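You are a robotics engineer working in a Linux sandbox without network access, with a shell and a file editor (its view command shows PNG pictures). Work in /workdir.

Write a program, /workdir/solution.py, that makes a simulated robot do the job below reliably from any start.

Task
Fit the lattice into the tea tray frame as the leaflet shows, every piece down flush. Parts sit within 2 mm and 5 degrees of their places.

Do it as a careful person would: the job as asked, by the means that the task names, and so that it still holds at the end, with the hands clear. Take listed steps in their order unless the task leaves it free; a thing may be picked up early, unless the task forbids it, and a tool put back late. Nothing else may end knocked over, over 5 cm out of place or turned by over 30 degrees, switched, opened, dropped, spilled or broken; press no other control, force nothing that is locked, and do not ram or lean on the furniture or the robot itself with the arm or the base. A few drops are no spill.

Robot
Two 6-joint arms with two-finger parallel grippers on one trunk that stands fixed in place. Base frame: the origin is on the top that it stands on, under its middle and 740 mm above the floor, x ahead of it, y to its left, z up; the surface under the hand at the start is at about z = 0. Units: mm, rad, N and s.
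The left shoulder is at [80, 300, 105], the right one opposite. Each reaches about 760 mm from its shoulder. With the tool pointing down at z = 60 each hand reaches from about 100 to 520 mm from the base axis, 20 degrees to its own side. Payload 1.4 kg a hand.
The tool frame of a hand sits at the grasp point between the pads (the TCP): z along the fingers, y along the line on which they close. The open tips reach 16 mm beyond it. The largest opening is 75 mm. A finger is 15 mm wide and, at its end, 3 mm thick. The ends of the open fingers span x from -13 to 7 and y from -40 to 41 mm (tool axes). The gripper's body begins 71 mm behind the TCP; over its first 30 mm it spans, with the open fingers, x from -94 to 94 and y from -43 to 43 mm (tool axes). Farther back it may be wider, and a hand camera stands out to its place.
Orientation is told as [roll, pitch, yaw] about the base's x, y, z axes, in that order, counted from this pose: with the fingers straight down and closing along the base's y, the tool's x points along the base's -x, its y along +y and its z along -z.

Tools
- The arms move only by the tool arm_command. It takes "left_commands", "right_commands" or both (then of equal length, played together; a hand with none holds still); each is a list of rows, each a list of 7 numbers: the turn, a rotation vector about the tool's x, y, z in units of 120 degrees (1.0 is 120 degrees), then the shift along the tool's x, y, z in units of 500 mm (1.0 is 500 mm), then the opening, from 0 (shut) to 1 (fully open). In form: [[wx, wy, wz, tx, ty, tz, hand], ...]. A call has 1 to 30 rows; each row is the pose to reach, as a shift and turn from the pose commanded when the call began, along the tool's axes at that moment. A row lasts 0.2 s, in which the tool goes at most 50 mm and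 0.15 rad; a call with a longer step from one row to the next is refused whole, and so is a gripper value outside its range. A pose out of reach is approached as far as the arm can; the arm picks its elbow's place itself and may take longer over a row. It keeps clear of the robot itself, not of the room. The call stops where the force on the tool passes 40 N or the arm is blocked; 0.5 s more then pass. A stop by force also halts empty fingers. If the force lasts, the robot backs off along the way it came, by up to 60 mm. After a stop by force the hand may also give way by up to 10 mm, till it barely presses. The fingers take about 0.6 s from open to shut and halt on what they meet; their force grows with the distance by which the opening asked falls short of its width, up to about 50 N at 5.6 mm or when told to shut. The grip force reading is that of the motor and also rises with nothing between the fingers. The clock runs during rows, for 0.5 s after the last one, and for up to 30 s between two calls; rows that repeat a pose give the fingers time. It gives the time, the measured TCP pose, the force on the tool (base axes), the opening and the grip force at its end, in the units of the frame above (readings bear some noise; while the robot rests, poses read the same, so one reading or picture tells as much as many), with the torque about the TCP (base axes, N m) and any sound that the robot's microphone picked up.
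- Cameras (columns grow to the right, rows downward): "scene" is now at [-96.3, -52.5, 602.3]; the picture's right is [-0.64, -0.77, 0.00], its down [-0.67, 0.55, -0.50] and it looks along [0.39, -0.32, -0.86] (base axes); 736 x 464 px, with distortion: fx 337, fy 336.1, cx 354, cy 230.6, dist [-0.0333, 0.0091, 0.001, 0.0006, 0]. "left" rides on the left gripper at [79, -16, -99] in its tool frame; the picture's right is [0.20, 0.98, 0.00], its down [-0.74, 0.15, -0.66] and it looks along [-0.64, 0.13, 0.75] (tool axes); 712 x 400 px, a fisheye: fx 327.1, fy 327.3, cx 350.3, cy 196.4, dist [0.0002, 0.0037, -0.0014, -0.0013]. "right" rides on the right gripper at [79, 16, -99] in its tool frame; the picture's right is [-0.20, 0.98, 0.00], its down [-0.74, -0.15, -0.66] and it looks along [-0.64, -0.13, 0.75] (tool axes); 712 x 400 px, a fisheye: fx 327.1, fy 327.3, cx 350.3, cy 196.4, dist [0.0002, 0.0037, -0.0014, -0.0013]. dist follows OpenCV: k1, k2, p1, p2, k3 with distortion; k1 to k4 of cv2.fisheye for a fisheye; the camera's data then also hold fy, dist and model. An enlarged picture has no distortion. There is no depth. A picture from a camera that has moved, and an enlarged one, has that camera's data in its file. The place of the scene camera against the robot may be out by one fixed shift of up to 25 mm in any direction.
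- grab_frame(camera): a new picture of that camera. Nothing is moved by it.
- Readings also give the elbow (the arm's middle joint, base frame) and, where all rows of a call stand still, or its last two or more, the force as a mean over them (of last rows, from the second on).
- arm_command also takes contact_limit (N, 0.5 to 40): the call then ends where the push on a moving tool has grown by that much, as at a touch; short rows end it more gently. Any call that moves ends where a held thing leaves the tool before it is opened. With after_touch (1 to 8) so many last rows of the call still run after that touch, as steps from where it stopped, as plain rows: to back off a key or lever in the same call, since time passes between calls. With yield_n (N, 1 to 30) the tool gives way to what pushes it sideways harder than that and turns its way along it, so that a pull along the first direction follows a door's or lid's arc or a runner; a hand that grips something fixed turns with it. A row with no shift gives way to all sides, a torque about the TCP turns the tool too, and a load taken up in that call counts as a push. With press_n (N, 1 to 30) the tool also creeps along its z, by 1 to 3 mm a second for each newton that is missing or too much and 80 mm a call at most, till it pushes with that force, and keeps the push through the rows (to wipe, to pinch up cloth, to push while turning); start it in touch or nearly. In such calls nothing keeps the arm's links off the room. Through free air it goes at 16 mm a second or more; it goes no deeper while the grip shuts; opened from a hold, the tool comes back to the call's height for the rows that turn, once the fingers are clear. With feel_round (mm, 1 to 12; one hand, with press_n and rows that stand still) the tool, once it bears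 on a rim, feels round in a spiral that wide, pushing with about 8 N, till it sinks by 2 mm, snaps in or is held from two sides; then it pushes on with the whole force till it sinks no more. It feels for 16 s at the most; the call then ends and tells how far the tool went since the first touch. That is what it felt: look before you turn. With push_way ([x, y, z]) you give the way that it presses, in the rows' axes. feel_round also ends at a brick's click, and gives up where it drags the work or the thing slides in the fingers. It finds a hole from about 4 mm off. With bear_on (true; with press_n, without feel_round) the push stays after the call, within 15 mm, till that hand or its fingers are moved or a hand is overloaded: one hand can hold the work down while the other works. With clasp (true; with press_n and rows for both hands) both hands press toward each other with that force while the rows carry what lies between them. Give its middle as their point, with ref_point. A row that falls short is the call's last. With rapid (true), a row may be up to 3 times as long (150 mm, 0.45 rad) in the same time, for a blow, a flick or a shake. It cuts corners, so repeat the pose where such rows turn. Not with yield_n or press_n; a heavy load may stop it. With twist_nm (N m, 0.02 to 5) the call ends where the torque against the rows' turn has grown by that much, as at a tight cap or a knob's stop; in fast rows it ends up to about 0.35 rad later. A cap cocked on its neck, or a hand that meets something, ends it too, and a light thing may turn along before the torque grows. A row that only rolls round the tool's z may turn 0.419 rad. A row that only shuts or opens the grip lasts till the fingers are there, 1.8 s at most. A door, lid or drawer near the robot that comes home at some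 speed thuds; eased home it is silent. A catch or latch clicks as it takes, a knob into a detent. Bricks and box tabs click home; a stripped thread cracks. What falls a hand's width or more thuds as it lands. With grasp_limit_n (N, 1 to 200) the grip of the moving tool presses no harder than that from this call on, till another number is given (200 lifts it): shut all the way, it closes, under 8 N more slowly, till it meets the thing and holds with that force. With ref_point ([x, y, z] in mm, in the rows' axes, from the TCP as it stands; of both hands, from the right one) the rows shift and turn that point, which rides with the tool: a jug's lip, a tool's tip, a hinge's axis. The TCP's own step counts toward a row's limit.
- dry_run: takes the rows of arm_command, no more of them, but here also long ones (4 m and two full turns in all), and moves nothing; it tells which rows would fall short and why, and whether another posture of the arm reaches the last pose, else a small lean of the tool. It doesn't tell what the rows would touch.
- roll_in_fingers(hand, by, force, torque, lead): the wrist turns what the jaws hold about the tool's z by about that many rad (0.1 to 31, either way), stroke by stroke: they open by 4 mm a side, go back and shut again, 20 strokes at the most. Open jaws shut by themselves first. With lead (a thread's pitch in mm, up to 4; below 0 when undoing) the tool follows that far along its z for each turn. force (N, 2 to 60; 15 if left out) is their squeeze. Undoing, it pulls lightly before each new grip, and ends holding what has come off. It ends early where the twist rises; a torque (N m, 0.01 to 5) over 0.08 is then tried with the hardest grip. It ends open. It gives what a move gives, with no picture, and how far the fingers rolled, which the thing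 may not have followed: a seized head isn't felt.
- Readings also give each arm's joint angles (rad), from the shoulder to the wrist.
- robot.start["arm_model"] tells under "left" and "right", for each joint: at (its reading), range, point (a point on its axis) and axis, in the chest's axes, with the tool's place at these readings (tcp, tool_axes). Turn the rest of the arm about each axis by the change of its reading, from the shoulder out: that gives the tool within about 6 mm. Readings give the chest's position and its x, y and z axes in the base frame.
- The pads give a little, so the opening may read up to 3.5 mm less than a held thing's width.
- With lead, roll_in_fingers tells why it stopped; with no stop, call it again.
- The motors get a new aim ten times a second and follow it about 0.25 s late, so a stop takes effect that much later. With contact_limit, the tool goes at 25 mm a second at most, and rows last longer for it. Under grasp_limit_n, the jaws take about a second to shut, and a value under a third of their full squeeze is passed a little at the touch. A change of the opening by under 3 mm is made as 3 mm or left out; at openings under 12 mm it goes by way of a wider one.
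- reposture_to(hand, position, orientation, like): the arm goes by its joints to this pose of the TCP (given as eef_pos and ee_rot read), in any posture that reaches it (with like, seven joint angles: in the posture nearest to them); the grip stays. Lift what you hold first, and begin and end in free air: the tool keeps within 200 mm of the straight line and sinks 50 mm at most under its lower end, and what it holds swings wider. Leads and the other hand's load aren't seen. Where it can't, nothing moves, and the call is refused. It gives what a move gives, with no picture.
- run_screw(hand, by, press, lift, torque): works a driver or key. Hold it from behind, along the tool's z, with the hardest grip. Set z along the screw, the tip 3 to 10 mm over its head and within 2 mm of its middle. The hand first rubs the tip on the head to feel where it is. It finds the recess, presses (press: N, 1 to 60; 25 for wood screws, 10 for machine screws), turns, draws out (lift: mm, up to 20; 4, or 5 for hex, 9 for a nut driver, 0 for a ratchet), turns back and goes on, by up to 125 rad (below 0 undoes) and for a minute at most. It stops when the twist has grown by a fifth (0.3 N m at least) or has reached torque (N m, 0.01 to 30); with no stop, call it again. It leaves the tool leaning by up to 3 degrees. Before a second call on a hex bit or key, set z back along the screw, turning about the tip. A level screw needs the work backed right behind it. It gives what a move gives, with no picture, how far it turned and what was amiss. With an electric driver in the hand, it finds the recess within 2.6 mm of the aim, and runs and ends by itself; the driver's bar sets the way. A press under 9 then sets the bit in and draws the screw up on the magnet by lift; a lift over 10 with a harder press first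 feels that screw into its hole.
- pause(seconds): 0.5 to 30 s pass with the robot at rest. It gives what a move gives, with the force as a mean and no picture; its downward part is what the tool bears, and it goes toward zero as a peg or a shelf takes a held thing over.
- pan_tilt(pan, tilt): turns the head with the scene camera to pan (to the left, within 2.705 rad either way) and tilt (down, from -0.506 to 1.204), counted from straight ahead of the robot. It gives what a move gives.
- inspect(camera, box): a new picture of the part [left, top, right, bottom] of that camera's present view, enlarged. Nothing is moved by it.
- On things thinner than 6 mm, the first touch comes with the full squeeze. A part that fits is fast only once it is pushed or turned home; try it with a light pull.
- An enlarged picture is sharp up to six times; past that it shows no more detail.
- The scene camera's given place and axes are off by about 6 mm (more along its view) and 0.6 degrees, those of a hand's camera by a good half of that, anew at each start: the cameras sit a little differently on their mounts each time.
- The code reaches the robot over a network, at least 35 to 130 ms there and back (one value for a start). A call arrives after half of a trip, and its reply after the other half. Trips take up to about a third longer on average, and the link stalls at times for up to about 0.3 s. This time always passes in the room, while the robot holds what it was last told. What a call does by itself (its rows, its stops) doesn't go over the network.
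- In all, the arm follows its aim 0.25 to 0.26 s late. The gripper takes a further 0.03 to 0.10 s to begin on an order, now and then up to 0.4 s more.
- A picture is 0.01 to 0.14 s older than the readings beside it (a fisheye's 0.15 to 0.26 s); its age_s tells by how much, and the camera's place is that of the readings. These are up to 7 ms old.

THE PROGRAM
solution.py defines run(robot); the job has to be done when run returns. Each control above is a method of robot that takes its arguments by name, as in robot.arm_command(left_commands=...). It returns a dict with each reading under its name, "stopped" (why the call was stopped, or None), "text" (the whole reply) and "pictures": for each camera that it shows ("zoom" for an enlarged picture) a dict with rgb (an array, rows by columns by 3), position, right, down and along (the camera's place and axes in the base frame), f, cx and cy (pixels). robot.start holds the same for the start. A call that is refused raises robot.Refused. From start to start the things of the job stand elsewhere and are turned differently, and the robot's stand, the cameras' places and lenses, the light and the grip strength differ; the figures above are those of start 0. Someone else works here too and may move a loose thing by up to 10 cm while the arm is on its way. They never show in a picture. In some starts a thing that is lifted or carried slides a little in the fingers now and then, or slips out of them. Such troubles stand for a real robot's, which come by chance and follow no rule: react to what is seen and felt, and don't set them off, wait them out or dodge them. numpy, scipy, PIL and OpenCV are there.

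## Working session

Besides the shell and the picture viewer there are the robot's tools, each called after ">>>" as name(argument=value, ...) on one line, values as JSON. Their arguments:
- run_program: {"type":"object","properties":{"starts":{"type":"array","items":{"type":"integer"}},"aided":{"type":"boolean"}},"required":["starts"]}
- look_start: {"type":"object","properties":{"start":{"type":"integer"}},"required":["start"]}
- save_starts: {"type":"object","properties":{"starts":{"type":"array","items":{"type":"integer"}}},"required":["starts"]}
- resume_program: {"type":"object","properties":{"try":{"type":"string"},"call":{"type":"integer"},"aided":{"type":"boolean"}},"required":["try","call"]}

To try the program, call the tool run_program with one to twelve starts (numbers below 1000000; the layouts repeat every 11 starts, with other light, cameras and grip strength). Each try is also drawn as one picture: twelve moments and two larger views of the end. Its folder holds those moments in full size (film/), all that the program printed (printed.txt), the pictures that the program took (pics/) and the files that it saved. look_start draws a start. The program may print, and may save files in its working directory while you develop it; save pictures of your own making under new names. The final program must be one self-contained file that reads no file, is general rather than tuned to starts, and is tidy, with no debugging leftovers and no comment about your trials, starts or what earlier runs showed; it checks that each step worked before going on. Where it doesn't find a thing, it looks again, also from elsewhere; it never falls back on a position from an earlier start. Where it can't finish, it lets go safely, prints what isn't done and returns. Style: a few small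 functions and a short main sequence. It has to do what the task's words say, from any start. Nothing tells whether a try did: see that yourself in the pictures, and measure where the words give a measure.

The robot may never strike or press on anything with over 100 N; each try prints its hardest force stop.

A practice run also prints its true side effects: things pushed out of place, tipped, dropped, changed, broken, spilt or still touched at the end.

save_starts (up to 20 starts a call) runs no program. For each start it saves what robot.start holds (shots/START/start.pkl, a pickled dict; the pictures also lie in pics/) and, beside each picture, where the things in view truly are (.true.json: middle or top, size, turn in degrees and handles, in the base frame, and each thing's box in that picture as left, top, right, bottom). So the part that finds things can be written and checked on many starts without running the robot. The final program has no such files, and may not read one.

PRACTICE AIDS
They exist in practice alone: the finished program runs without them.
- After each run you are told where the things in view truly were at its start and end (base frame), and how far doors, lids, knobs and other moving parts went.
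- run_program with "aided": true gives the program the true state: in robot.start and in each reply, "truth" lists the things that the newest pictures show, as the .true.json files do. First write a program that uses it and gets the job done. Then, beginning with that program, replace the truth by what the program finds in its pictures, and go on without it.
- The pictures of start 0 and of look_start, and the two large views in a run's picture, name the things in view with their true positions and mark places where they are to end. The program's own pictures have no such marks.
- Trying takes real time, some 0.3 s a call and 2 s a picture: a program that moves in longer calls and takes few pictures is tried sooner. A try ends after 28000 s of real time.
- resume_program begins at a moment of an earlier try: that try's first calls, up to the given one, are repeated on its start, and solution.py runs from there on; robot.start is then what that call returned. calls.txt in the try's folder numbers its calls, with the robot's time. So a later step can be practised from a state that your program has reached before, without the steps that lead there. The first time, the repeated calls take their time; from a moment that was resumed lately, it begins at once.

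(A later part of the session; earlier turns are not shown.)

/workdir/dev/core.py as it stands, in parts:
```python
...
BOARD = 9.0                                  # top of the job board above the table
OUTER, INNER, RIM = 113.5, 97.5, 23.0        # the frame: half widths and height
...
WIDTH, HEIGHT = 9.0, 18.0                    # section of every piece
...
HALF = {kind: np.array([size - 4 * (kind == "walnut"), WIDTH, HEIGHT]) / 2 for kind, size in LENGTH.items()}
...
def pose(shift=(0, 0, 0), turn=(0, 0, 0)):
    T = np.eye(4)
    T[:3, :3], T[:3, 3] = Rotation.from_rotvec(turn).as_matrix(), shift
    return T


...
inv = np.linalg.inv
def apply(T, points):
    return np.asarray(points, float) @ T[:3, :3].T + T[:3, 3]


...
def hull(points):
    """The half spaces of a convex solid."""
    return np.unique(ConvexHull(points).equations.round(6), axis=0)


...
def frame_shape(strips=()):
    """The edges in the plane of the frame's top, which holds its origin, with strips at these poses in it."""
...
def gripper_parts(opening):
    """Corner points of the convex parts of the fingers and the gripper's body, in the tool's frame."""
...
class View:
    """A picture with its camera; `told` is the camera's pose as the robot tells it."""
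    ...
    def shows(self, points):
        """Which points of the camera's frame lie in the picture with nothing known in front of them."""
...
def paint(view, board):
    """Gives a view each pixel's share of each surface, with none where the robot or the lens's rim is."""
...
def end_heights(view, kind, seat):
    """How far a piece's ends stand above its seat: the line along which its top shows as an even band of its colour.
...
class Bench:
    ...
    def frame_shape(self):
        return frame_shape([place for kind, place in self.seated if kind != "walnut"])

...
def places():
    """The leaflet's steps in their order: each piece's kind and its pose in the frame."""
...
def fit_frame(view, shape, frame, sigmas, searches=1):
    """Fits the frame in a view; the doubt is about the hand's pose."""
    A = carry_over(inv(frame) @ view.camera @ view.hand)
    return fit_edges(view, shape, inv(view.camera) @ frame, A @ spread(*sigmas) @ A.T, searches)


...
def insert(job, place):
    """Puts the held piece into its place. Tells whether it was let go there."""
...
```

View /workdir/runs/047_start66/film.png

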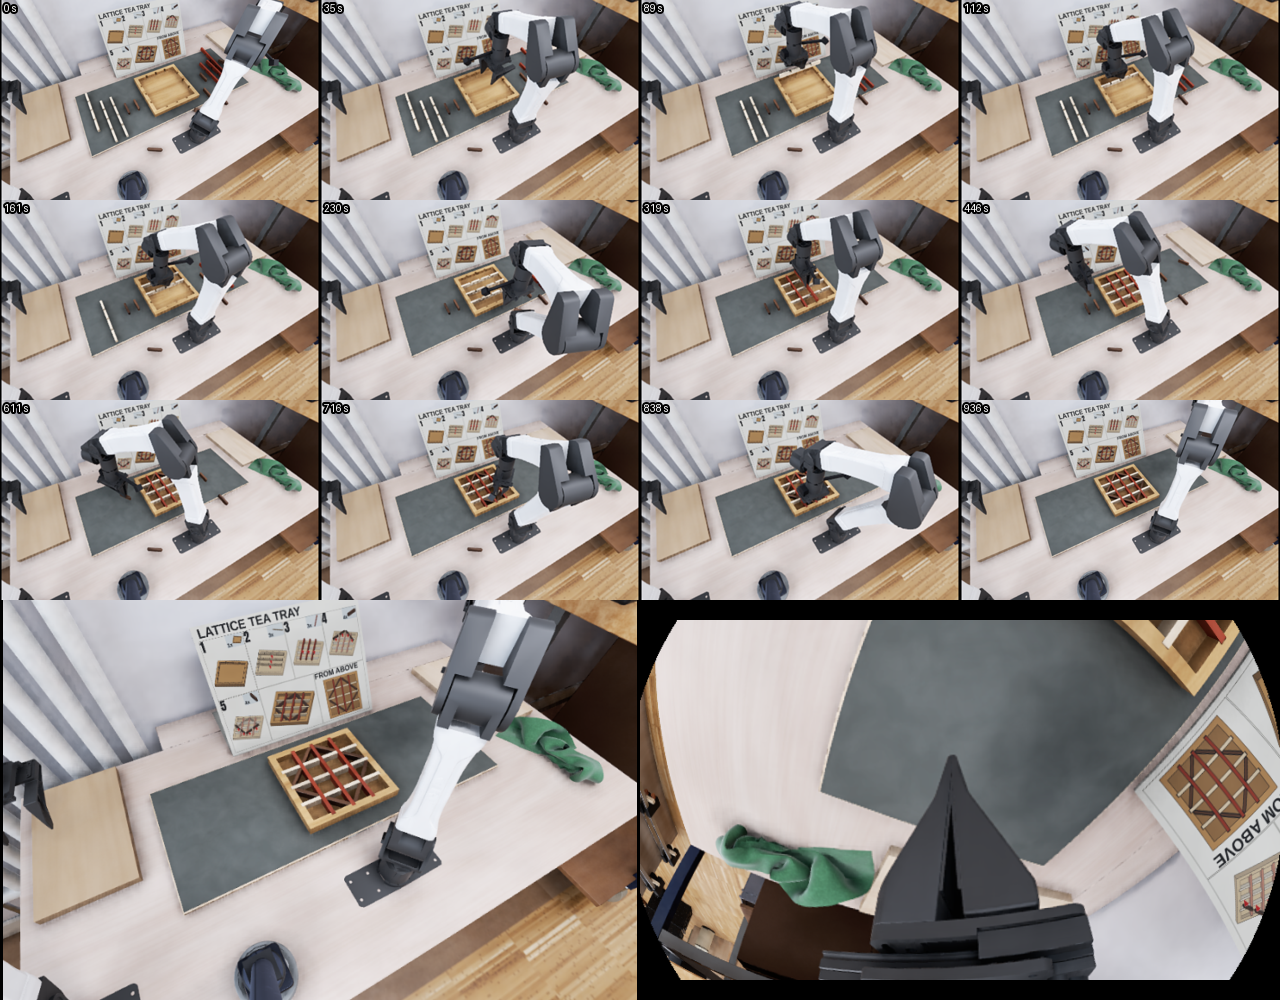

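```bash
cd /workdir/runs && ls 047_start66 047_start66/film; ls 047_start66/pics | tail -8; ls 047_start67/pics | tail -4; tail -5 047_start66/calls.txt | cut -c1-300
```

```text
047_start66:
calls.txt
film
film.png
pics
printed.txt
solution.py

047_start66/film:
00_0s.png
01_35s.png
02_89s.png
03_112s.png
04_161s.png
05_230s.png
06_319s.png
07_446s.png
08_611s.png
09_716s.png
10_838s.png
11_936s.png
728_right.json
728_right.png
730_right.json
730_right.png
734_right.json
734_right.png
737_right.json
737_right.png
848_right.json
848_right.png
851_right.json
851_right.png
680 930.7 s grab_frame
681 931.1 s dry_run
682 933.3 s arm_command
683 933.3 s grab_frame
684 935.6 s arm_command
```

```bash
cd /workdir && ls -t runs/047_start66/pics/*.png | head -3; python - <<'E'
import glob,re
from PIL import Image
for s in (66,67):
    f=sorted(glob.glob(f'/workdir/runs/047_start{s}/pics/*_right.png'),key=lambda p:int(re.search(r'(\d+)_right',p).group(1)))
    print(len(f),[x.split('/')[-1] for x in f[-30:]])
E
cat dev/mont.py
```

```text
runs/047_start66/pics/000_left.png
runs/047_start66/pics/000_right.png
runs/047_start66/pics/000_scene.png
125 ['656_right.png', '659_right.png', '663_right.png', '666_right.png', '669_right.png', '671_right.png', '675_right.png', '677_right.png', '679_right.png', '682_right.png', '684_right.png', '686_right.png', '689_right.png', '691_right.png', '693_right.png', '695_right.png', '698_right.png', '700_right.png', '702_right.png', '706_right.png', '710_right.png', '712_right.png', '715_right.png', '717_right.png', '721_right.png', '725_right.png', '728_right.png', '730_right.png', '734_right.png', '737_right.png']
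147 ['770_right.png', '774_right.png', '778_right.png', '780_right.png', '783_right.png', '785_right.png', '788_right.png', '791_right.png', '793_right.png', '795_right.png', '797_right.png', '799_right.png', '802_right.png', '805_right.png', '807_right.png', '809_right.png', '813_right.png', '815_right.png', '817_right.png', '820_right.png', '824_right.png', '826_right.png', '829_right.png', '831_right.png', '835_right.png', '839_right.png', '842_right.png', '844_right.png', '848_right.png', '851_right.png']
import sys,cv2,numpy as np
def mont(files,cols,out,scale=1):
    a=[cv2.imread(f) if isinstance(f,str) else f for f in files]
    h=max(x.shape[0] for x in a); w=max(x.shape[1] for x in a)
    a=[cv2.copyMakeBorder(x,0,h-x.shape[0],0,w-x.shape[1],0) for x in a]
    while len(a)%cols: a.append(a[0]*0)
    m=np.vstack([np.hstack(a[i:i+cols]) for i in range(0,len(a),cols)])
    if scale!=1: m=cv2.resize(m,None,fx=scale,fy=scale,interpolation=cv2.INTER_AREA)
    cv2.imwrite(out,m)
if __name__=='__main__':
    mont(sys.argv[3:],int(sys.argv[1]),'/workdir/pics/m.png',float(sys.argv[2]))
```

```bash
cd /workdir && a=runs/047_start66/pics; b=runs/047_start67/pics; python dev/mont.py 2 1 $a/682_right.png $a/684_right.png $a/734_right.png $b/795_right.png $b/797_right.png $b/848_right.png
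```

```text
(no output)
```

View /workdir/pics/m.png

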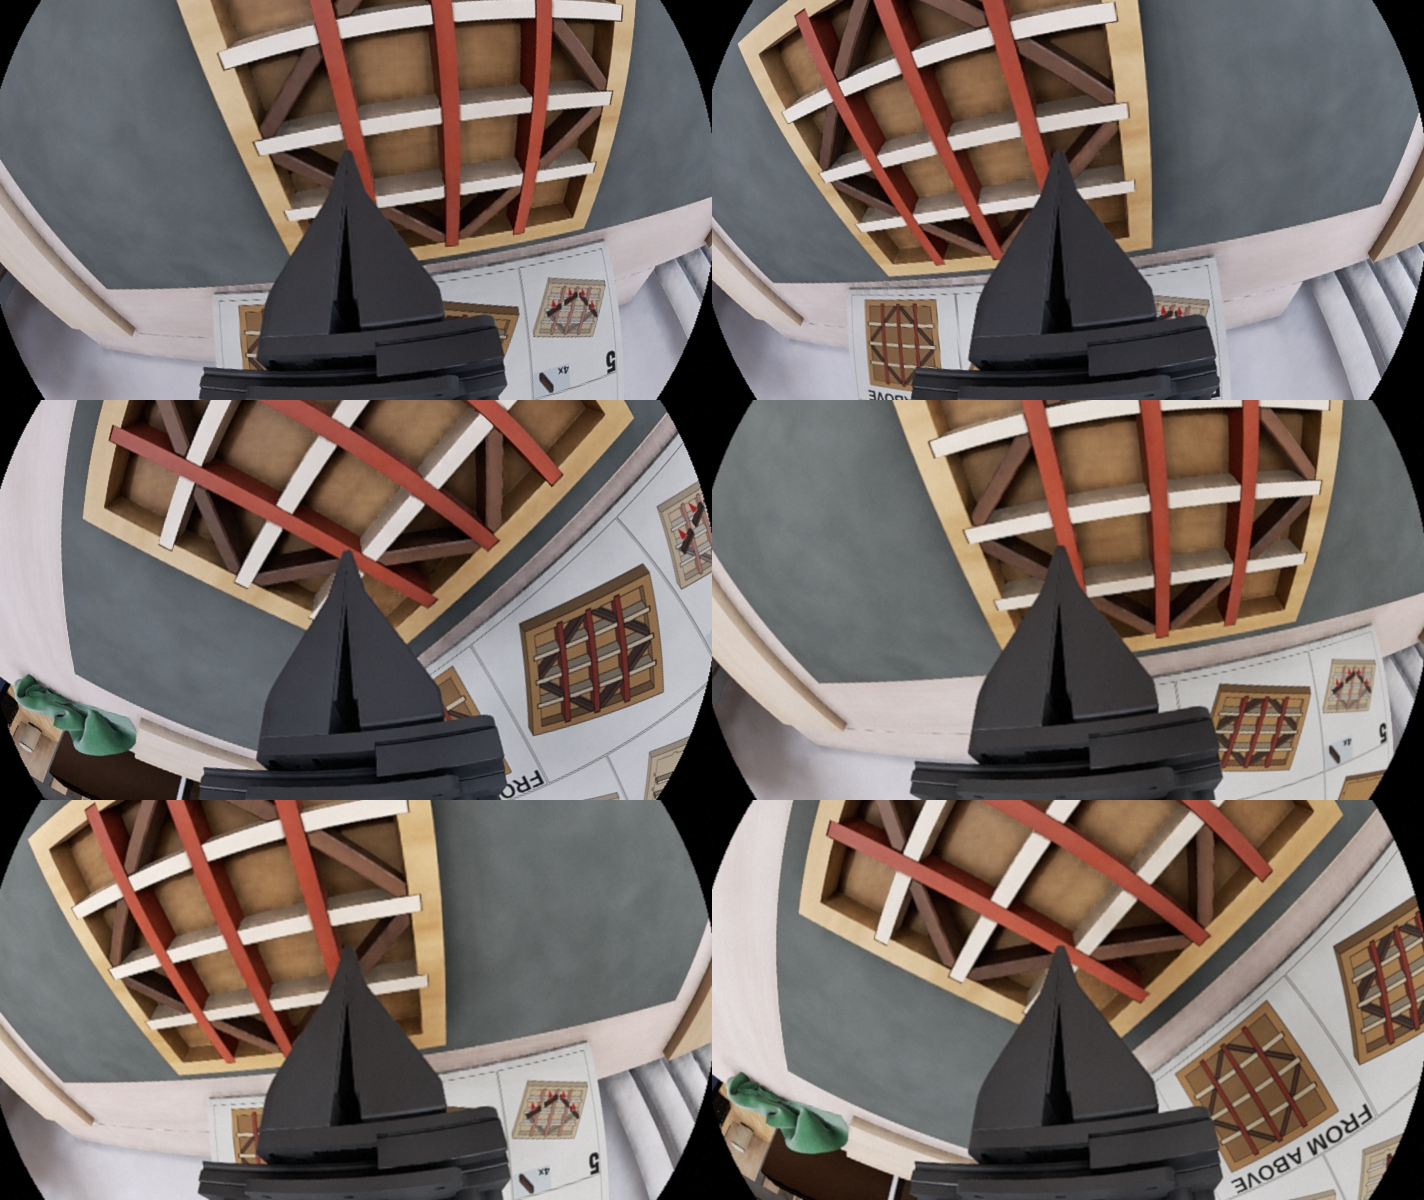

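```bash
cd /workdir && cat runs/047_start66/pics/682_right.json | head -c 700; echo; cat > dev/audit.py <<'E'
"""Measures every piece against its place from the last close pictures of a try."""
import sys,glob,re,json
sys.path.insert(0,'/workdir/dev')
from core import *
from PIL import Image
def load(p):
    d=json.load(open(p[:-4]+'.json')); d['rgb']=np.array(Image.open(p).convert('RGB')); return View(d)
def audit(run,at=(320,-300)):
    f=sorted(glob.glob(f'/workdir/runs/{run}/pics/*_right.png'),key=lambda p:int(re.search(r'(\d+)_right',p).group(1)))[-28:]
    frame=pose((*at,BOARD+RIM)); P=places()
    shape=frame_shape([p for k,p in P if k!='walnut'])
    views=[]
    mount=None
    for p in f:
        v=load(p)
        H=np.eye(4); H[:3,:3]=Rotation.from_matrix(np.c_[[-.2,.98,0],[-.74,-.15,-.66],[-.64,-.13,.75]]).as_matrix(); H[:3,3]=(79,16,-99)
        v.hand=inv(H); v.covers=[(v.hand,[hull(q) for q in gripper_parts(1)],6)]
        fit=fit_frame(v,shape,frame,(8,8,7,3.5,3.5,3.5),2)
        if fit.share>0.8 and fit.count>150: views.append((v,fit.T))
    print(run,len(views),'views')
    for kind,place in P:
        info=np.zeros((6,6)); b=np.zeros(6); n=0
        # only the top face's long edges, which nothing hides
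        L=HALF[kind][0]-(8 if kind!='walnut' else 3); w=WIDTH/2-(0.5 if kind=='walnut' else 0); z=HEIGHT/2-(0.5 if kind=='walnut' else 0)
        ends=[]
        for v,F in views:
            v.camera=frame@inv(F)
            if not hasattr(v,'surfaces'): paint(v,None)
            own=apply(F@place,[(-L,0,9),(L,0,9),(0,0,9)])
            eye=apply(inv(F@place),(0,0,0))
            if v.shows(own).all() and abs(eye[1])>45:
                e=end_heights(v,kind,frame@place)
                if e is not None: ends.append((np.sign(eye[1]),abs(eye[1])/eye[2],*e))
        ends=np.array(ends)
        if len(ends) and len(set(ends[:,0]))==2:
            A=np.c_[np.ones(len(ends)),-ends[:,0]/ends[:,1]]
            x=np.array([np.linalg.lstsq(A,ends[:,k],rcond=None)[0] for k in (2,3)])
            print(f'  {kind:7s} at {place[:2,3]} views {len(ends):2d} height of ends {x[:,0].round(1)} sideways {x[:,1].round(1)}')
        else: print(f'  {kind:7s} at {place[:2,3]} one-sided',ends[:,2:].round(1).tolist() if len(ends) else None)
for r in sys.argv[1:]: audit(r)
E
python dev/audit.py 047_start66 047_start67 047_start69
```

```text
{"position": [238.5, -332.5, 177.4], "right": [0.2259, 0.9741, -0.0047], "down": [0.7276, -0.1655, 0.6658], "along": [0.6477, -0.1538, -0.7461], "f": 327.1, "cx": 350.3, "cy": 196.4, "fy": 327.3, "dist": [0.0002, 0.0037, -0.0014, -0.0013], "model": "fisheye", "age_s": 0.226}
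047_start66 28 views
  maple   at [51.  0.] one-sided [[0.5, 0.0], [0.0, 0.0], [0.0, 0.0]]
  maple   at [0. 0.] one-sided [[0.5, 0.5], [1.5, 0.5], [1.5, -1.0], [2.0, 1.0], [1.5, -1.0], [-0.5, 1.5], [0.0, 2.5]]
  maple   at [-51.   0.] one-sided None
  padauk  at [ 0. 51.] one-sided [[-0.5, 0.0], [0.0, 0.0], [-2.5, 0.5], [-0.5, 0.0]]
  padauk  at [0. 0.] views  6 height of ends [-0.5 -0.3] sideways [-0.   0.2]
  padauk  at [  0. -51.] one-sided [[0.0, 0.0], [0.0, 0.0], [0.0, 0.0], [0.0, -0.5], [0.0, 0.0]]
  walnut  at [76.5 25.5] views 13 height of ends [ 0.1 -0.5] sideways [-0.7 -0.1]
  walnut  at [ 76.5 -25.5] views 16 height of ends [-0.7 -0.7] sideways [0.6 0.6]
  walnut  at [25.5 76.5] views 12 height of ends [-0.  -1.1] sideways [-0.7 -0.3]
  walnut  at [ 25.5 -76.5] views 11 height of ends [-0.8 -0. ] sideways [0.4 1.3]
  walnut  at [-76.5  25.5] views 10 height of ends [-0.7 -0.2] sideways [0.4 0.6]
  walnut  at [-76.5 -25.5] views  6 height of ends [-0.7 -0.8] sideways [-0.  -0.1]
  walnut  at [-25.5  76.5] views 12 height of ends [-0.9 -0.9] sideways [0.2 0.1]
  walnut  at [-25.5 -76.5] views  9 height of ends [-0.9 -0.5] sideways [-0.2 -0.2]
047_start67 28 views
  maple   at [51.  0.] one-sided [[0.0, 0.0], [0.0, 0.0], [0.0, -0.5], [-0.5, -1.0]]
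  maple   at [0. 0.] one-sided [[1.5, -0.5], [1.0, -1.5]]
  maple   at [-51.   0.] one-sided None
  padauk  at [ 0. 51.] one-sided [[-0.5, 0.0], [-1.0, 0.0], [-1.5, 0.5], [-1.5, 0.5]]
  padauk  at [0. 0.] views  6 height of ends [-0.4 -0. ] sideways [ 0.1 -0. ]
  padauk  at [  0. -51.] one-sided [[0.0, 0.0], [0.0, 0.0], [-0.5, 0.5], [-0.5, -0.5], [-1.0, 1.0]]
  walnut  at [76.5 25.5] views 14 height of ends [-0.6 -0.7] sideways [0.1 0.2]
  walnut  at [ 76.5 -25.5] views 16 height of ends [-0.7 -0.6] sideways [0.3 0.3]
  walnut  at [25.5 76.5] views 12 height of ends [-0.8 -0.7] sideways [-0.1  0. ]
  walnut  at [ 25.5 -76.5] views 11 height of ends [-0.6 -0.8] sideways [0.2 0.6]
  walnut  at [-76.5  25.5] views 10 height of ends [-0.6 -0.5] sideways [0.2 0.2]
  walnut  at [-76.5 -25.5] views  6 height of ends [-0.8 -0.7] sideways [-0.1 -0.1]
  walnut  at [-25.5  76.5] views 11 height of ends [-0.7 -0.5] sideways [0.2 0.3]
  walnut  at [-25.5 -76.5] views  9 height of ends [-1.1 -0.8] sideways [0.4 0.3]
047_start69 28 views
  maple   at [51.  0.] one-sided [[0.0, 0.5], [0.5, 0.5], [0.0, 0.0], [0.5, -0.5], [-0.5, -0.5]]
  maple   at [0. 0.] one-sided [[0.5, 0.5], [0.5, -0.5], [1.0, -1.0], [-1.0, 1.0], [1.0, -1.0]]
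  maple   at [-51.   0.] one-sided None
  padauk  at [ 0. 51.] one-sided [[0.0, 0.0], [-1.0, -0.5], [-0.5, 0.0], [-1.0, 0.5]]
  padauk  at [0. 0.] views  6 height of ends [-0.2 -0.2] sideways [-0.2  0.2]
  padauk  at [  0. -51.] one-sided [[0.0, 0.0], [0.0, 0.0], [0.0, 0.0], [0.0, 0.0], [0.5, -0.5]]
  walnut  at [76.5 25.5] views 15 height of ends [-0. -1.] sideways [-0.2 -0.3]
  walnut  at [ 76.5 -25.5] views 16 height of ends [-0.2 -0.3] sideways [0.8 1. ]
  walnut  at [25.5 76.5] views 10 height of ends [-0.7 -0.8] sideways [ 0.2 -0. ]
  walnut  at [ 25.5 -76.5] views 11 height of ends [-0.6 -1. ] sideways [0.7 0.7]
  walnut  at [-76.5  25.5] views 10 height of ends [-0.3 -0.4] sideways [0.6 0.6]
  walnut  at [-76.5 -25.5] views  6 height of ends [-0.4 -0.7] sideways [-0.1 -0.1]
  walnut  at [-25.5  76.5] views 10 height of ends [-0.7 -0.5] sideways [0.4 0.4]
  walnut  at [-25.5 -76.5] views  9 height of ends [-0.5 -0.5] sideways [-0.3 -0.4]
```

View /workdir/runs/047_start67/film.png

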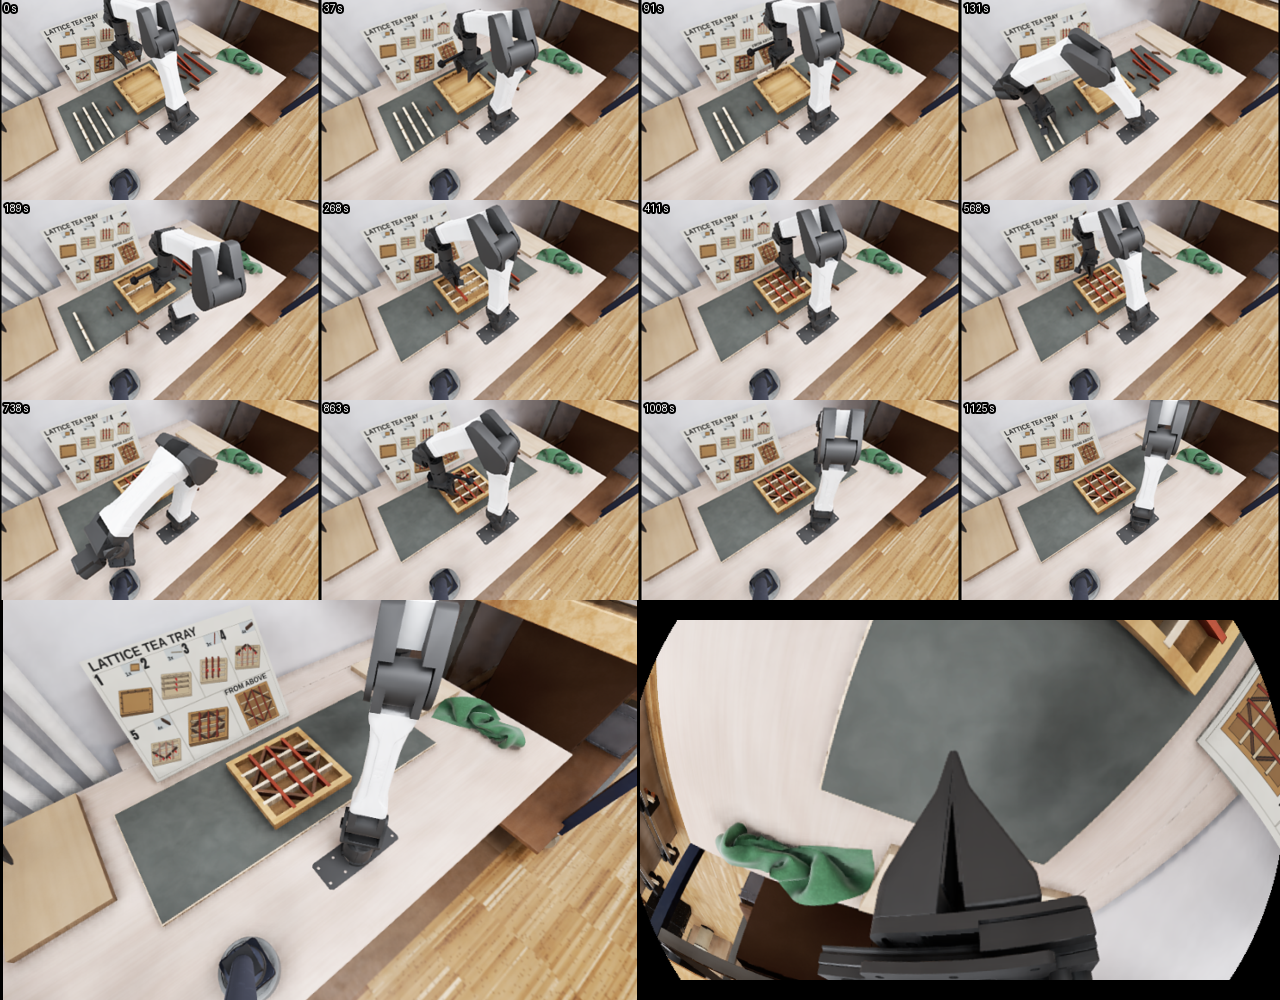

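```bash
cd /workdir && python - <<'E'
import glob,re,json
for s in (67,68,71):
    calls=[l.split() for l in open(f'runs/047_start{s}/calls.txt') if 'grab_frame' in l]
    f=sorted(glob.glob(f'/workdir/runs/047_start{s}/pics/*_right.json'),key=lambda p:int(re.search(r'(\d+)_right',p).group(1)))[1:]
    print(s,len(calls),len(f))
    # surveys: camera high
    hi=[(p.split('/')[-1][:-11],c[1],json.load(open(p))['position']) for p,c in zip(f,calls)]
    prev=False
    for i,(n,t,pos) in enumerate(hi):
        h=pos[2]>232
        if h and not prev and all(x[2][2]>225 for x in hi[i:i+8]): print('  survey at',n,t,'before:',[(x[0],x[1]) for x in hi[max(0,i-7):i]])
        prev=h
E
```

```text
67 146 146
  survey at 006 6.3 before: []
  survey at 326 442.1 before: [('270', '353.9'), ('272', '356.4'), ('274', '359.5'), ('286', '373.3'), ('291', '378.1'), ('319', '433.6'), ('321', '436.1')]
68 175 175
  survey at 006 6.5 before: []
  survey at 056 77.4 before: [('033', '31.0'), ('036', '38.4'), ('038', '42.1'), ('041', '44.4'), ('043', '47.9'), ('047', '66.3'), ('049', '69.5')]
  survey at 617 863.8 before: [('567', '798.1'), ('570', '801.1'), ('574', '804.5'), ('593', '825.7'), ('596', '828.4'), ('600', '835.9'), ('604', '843.7')]
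  survey at 679 950.7 before: [('644', '901.9'), ('646', '904.5'), ('651', '912.8'), ('658', '918.1'), ('661', '923.0'), ('664', '927.4'), ('667', '932.4')]
71 167 167
  survey at 006 6.4 before: []
  survey at 704 902.4 before: [('679', '862.0'), ('683', '868.6'), ('687', '878.7'), ('690', '883.1'), ('692', '885.8'), ('695', '892.7'), ('698', '895.3')]
```

```bash
cd /workdir && a=runs/047_start67/pics; b=runs/047_start68/pics; python dev/mont.py 3 0.7 $a/286_right.png $a/291_right.png $a/319_right.png $a/321_right.png $b/600_right.png $b/604_right.png $b/661_right.png $b/664_right.png $b/667_right.png; awk '$2>378 && $2<436' runs/047_start67/calls.txt | tr '\n' ';'
```

```text
254 378.1 s arm_command;255 378.1 s grab_frame;256 379.2 s arm_command;257 380.2 s arm_command;258 381.1 s arm_command;259 382.3 s arm_command;260 383.7 s arm_command;261 387.4 s arm_command;262 391.0 s arm_command;263 394.6 s arm_command;264 395.9 s arm_command;265 397.1 s arm_command;266 398.1 s arm_command;267 402.2 s arm_command;268 406.4 s arm_command;269 410.6 s arm_command;270 411.9 s arm_command;271 413.1 s arm_command;272 418.1 s arm_command;273 423.0 s arm_command;274 428.0 s arm_command;275 429.3 s arm_command;276 430.7 s arm_command;277 432.1 s arm_command;278 432.3 s dry_run;279 433.5 s arm_command;280 433.6 s grab_frame;
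```

View /workdir/pics/m.png

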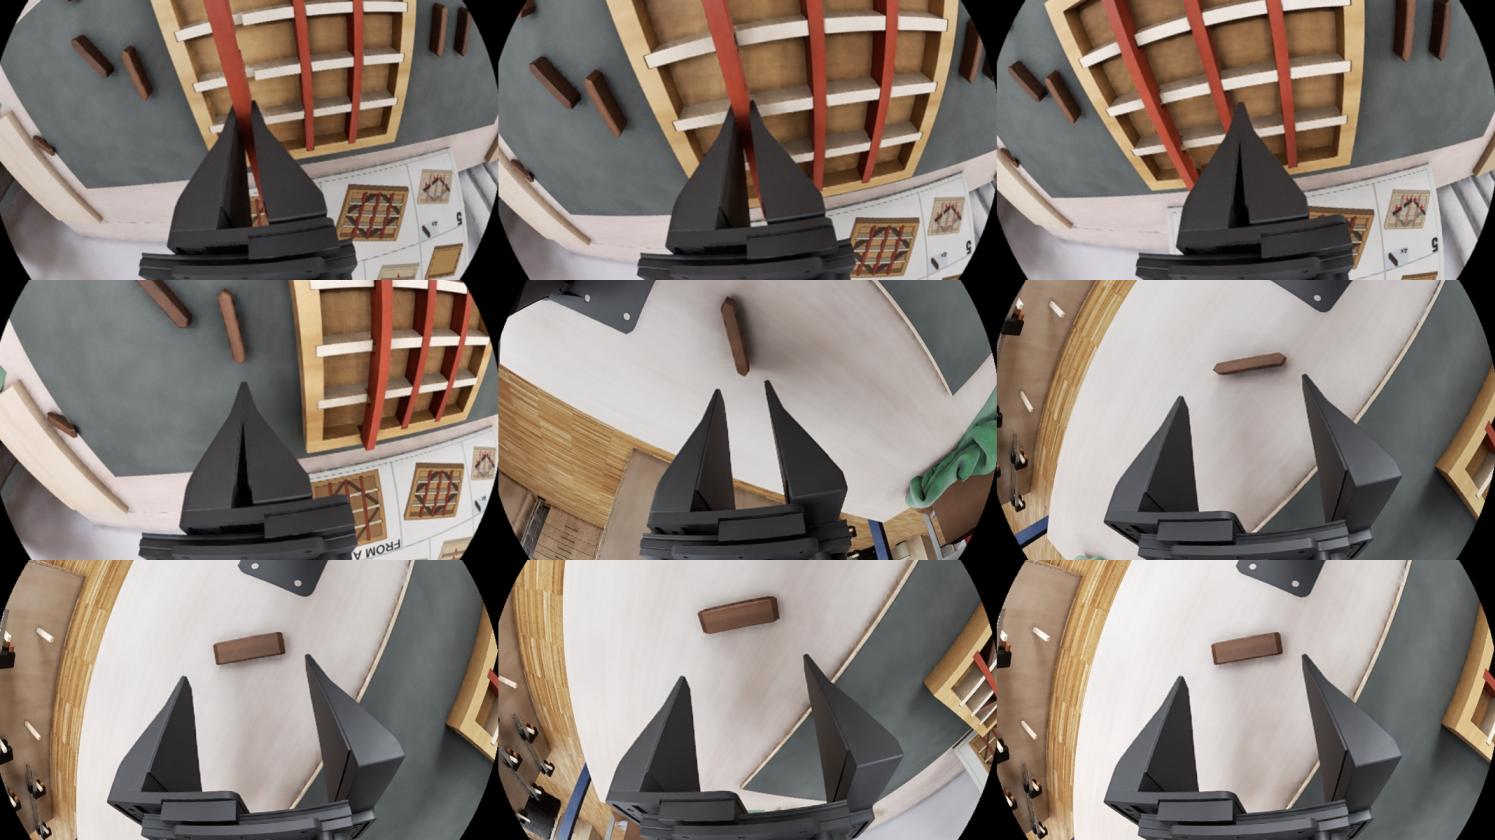

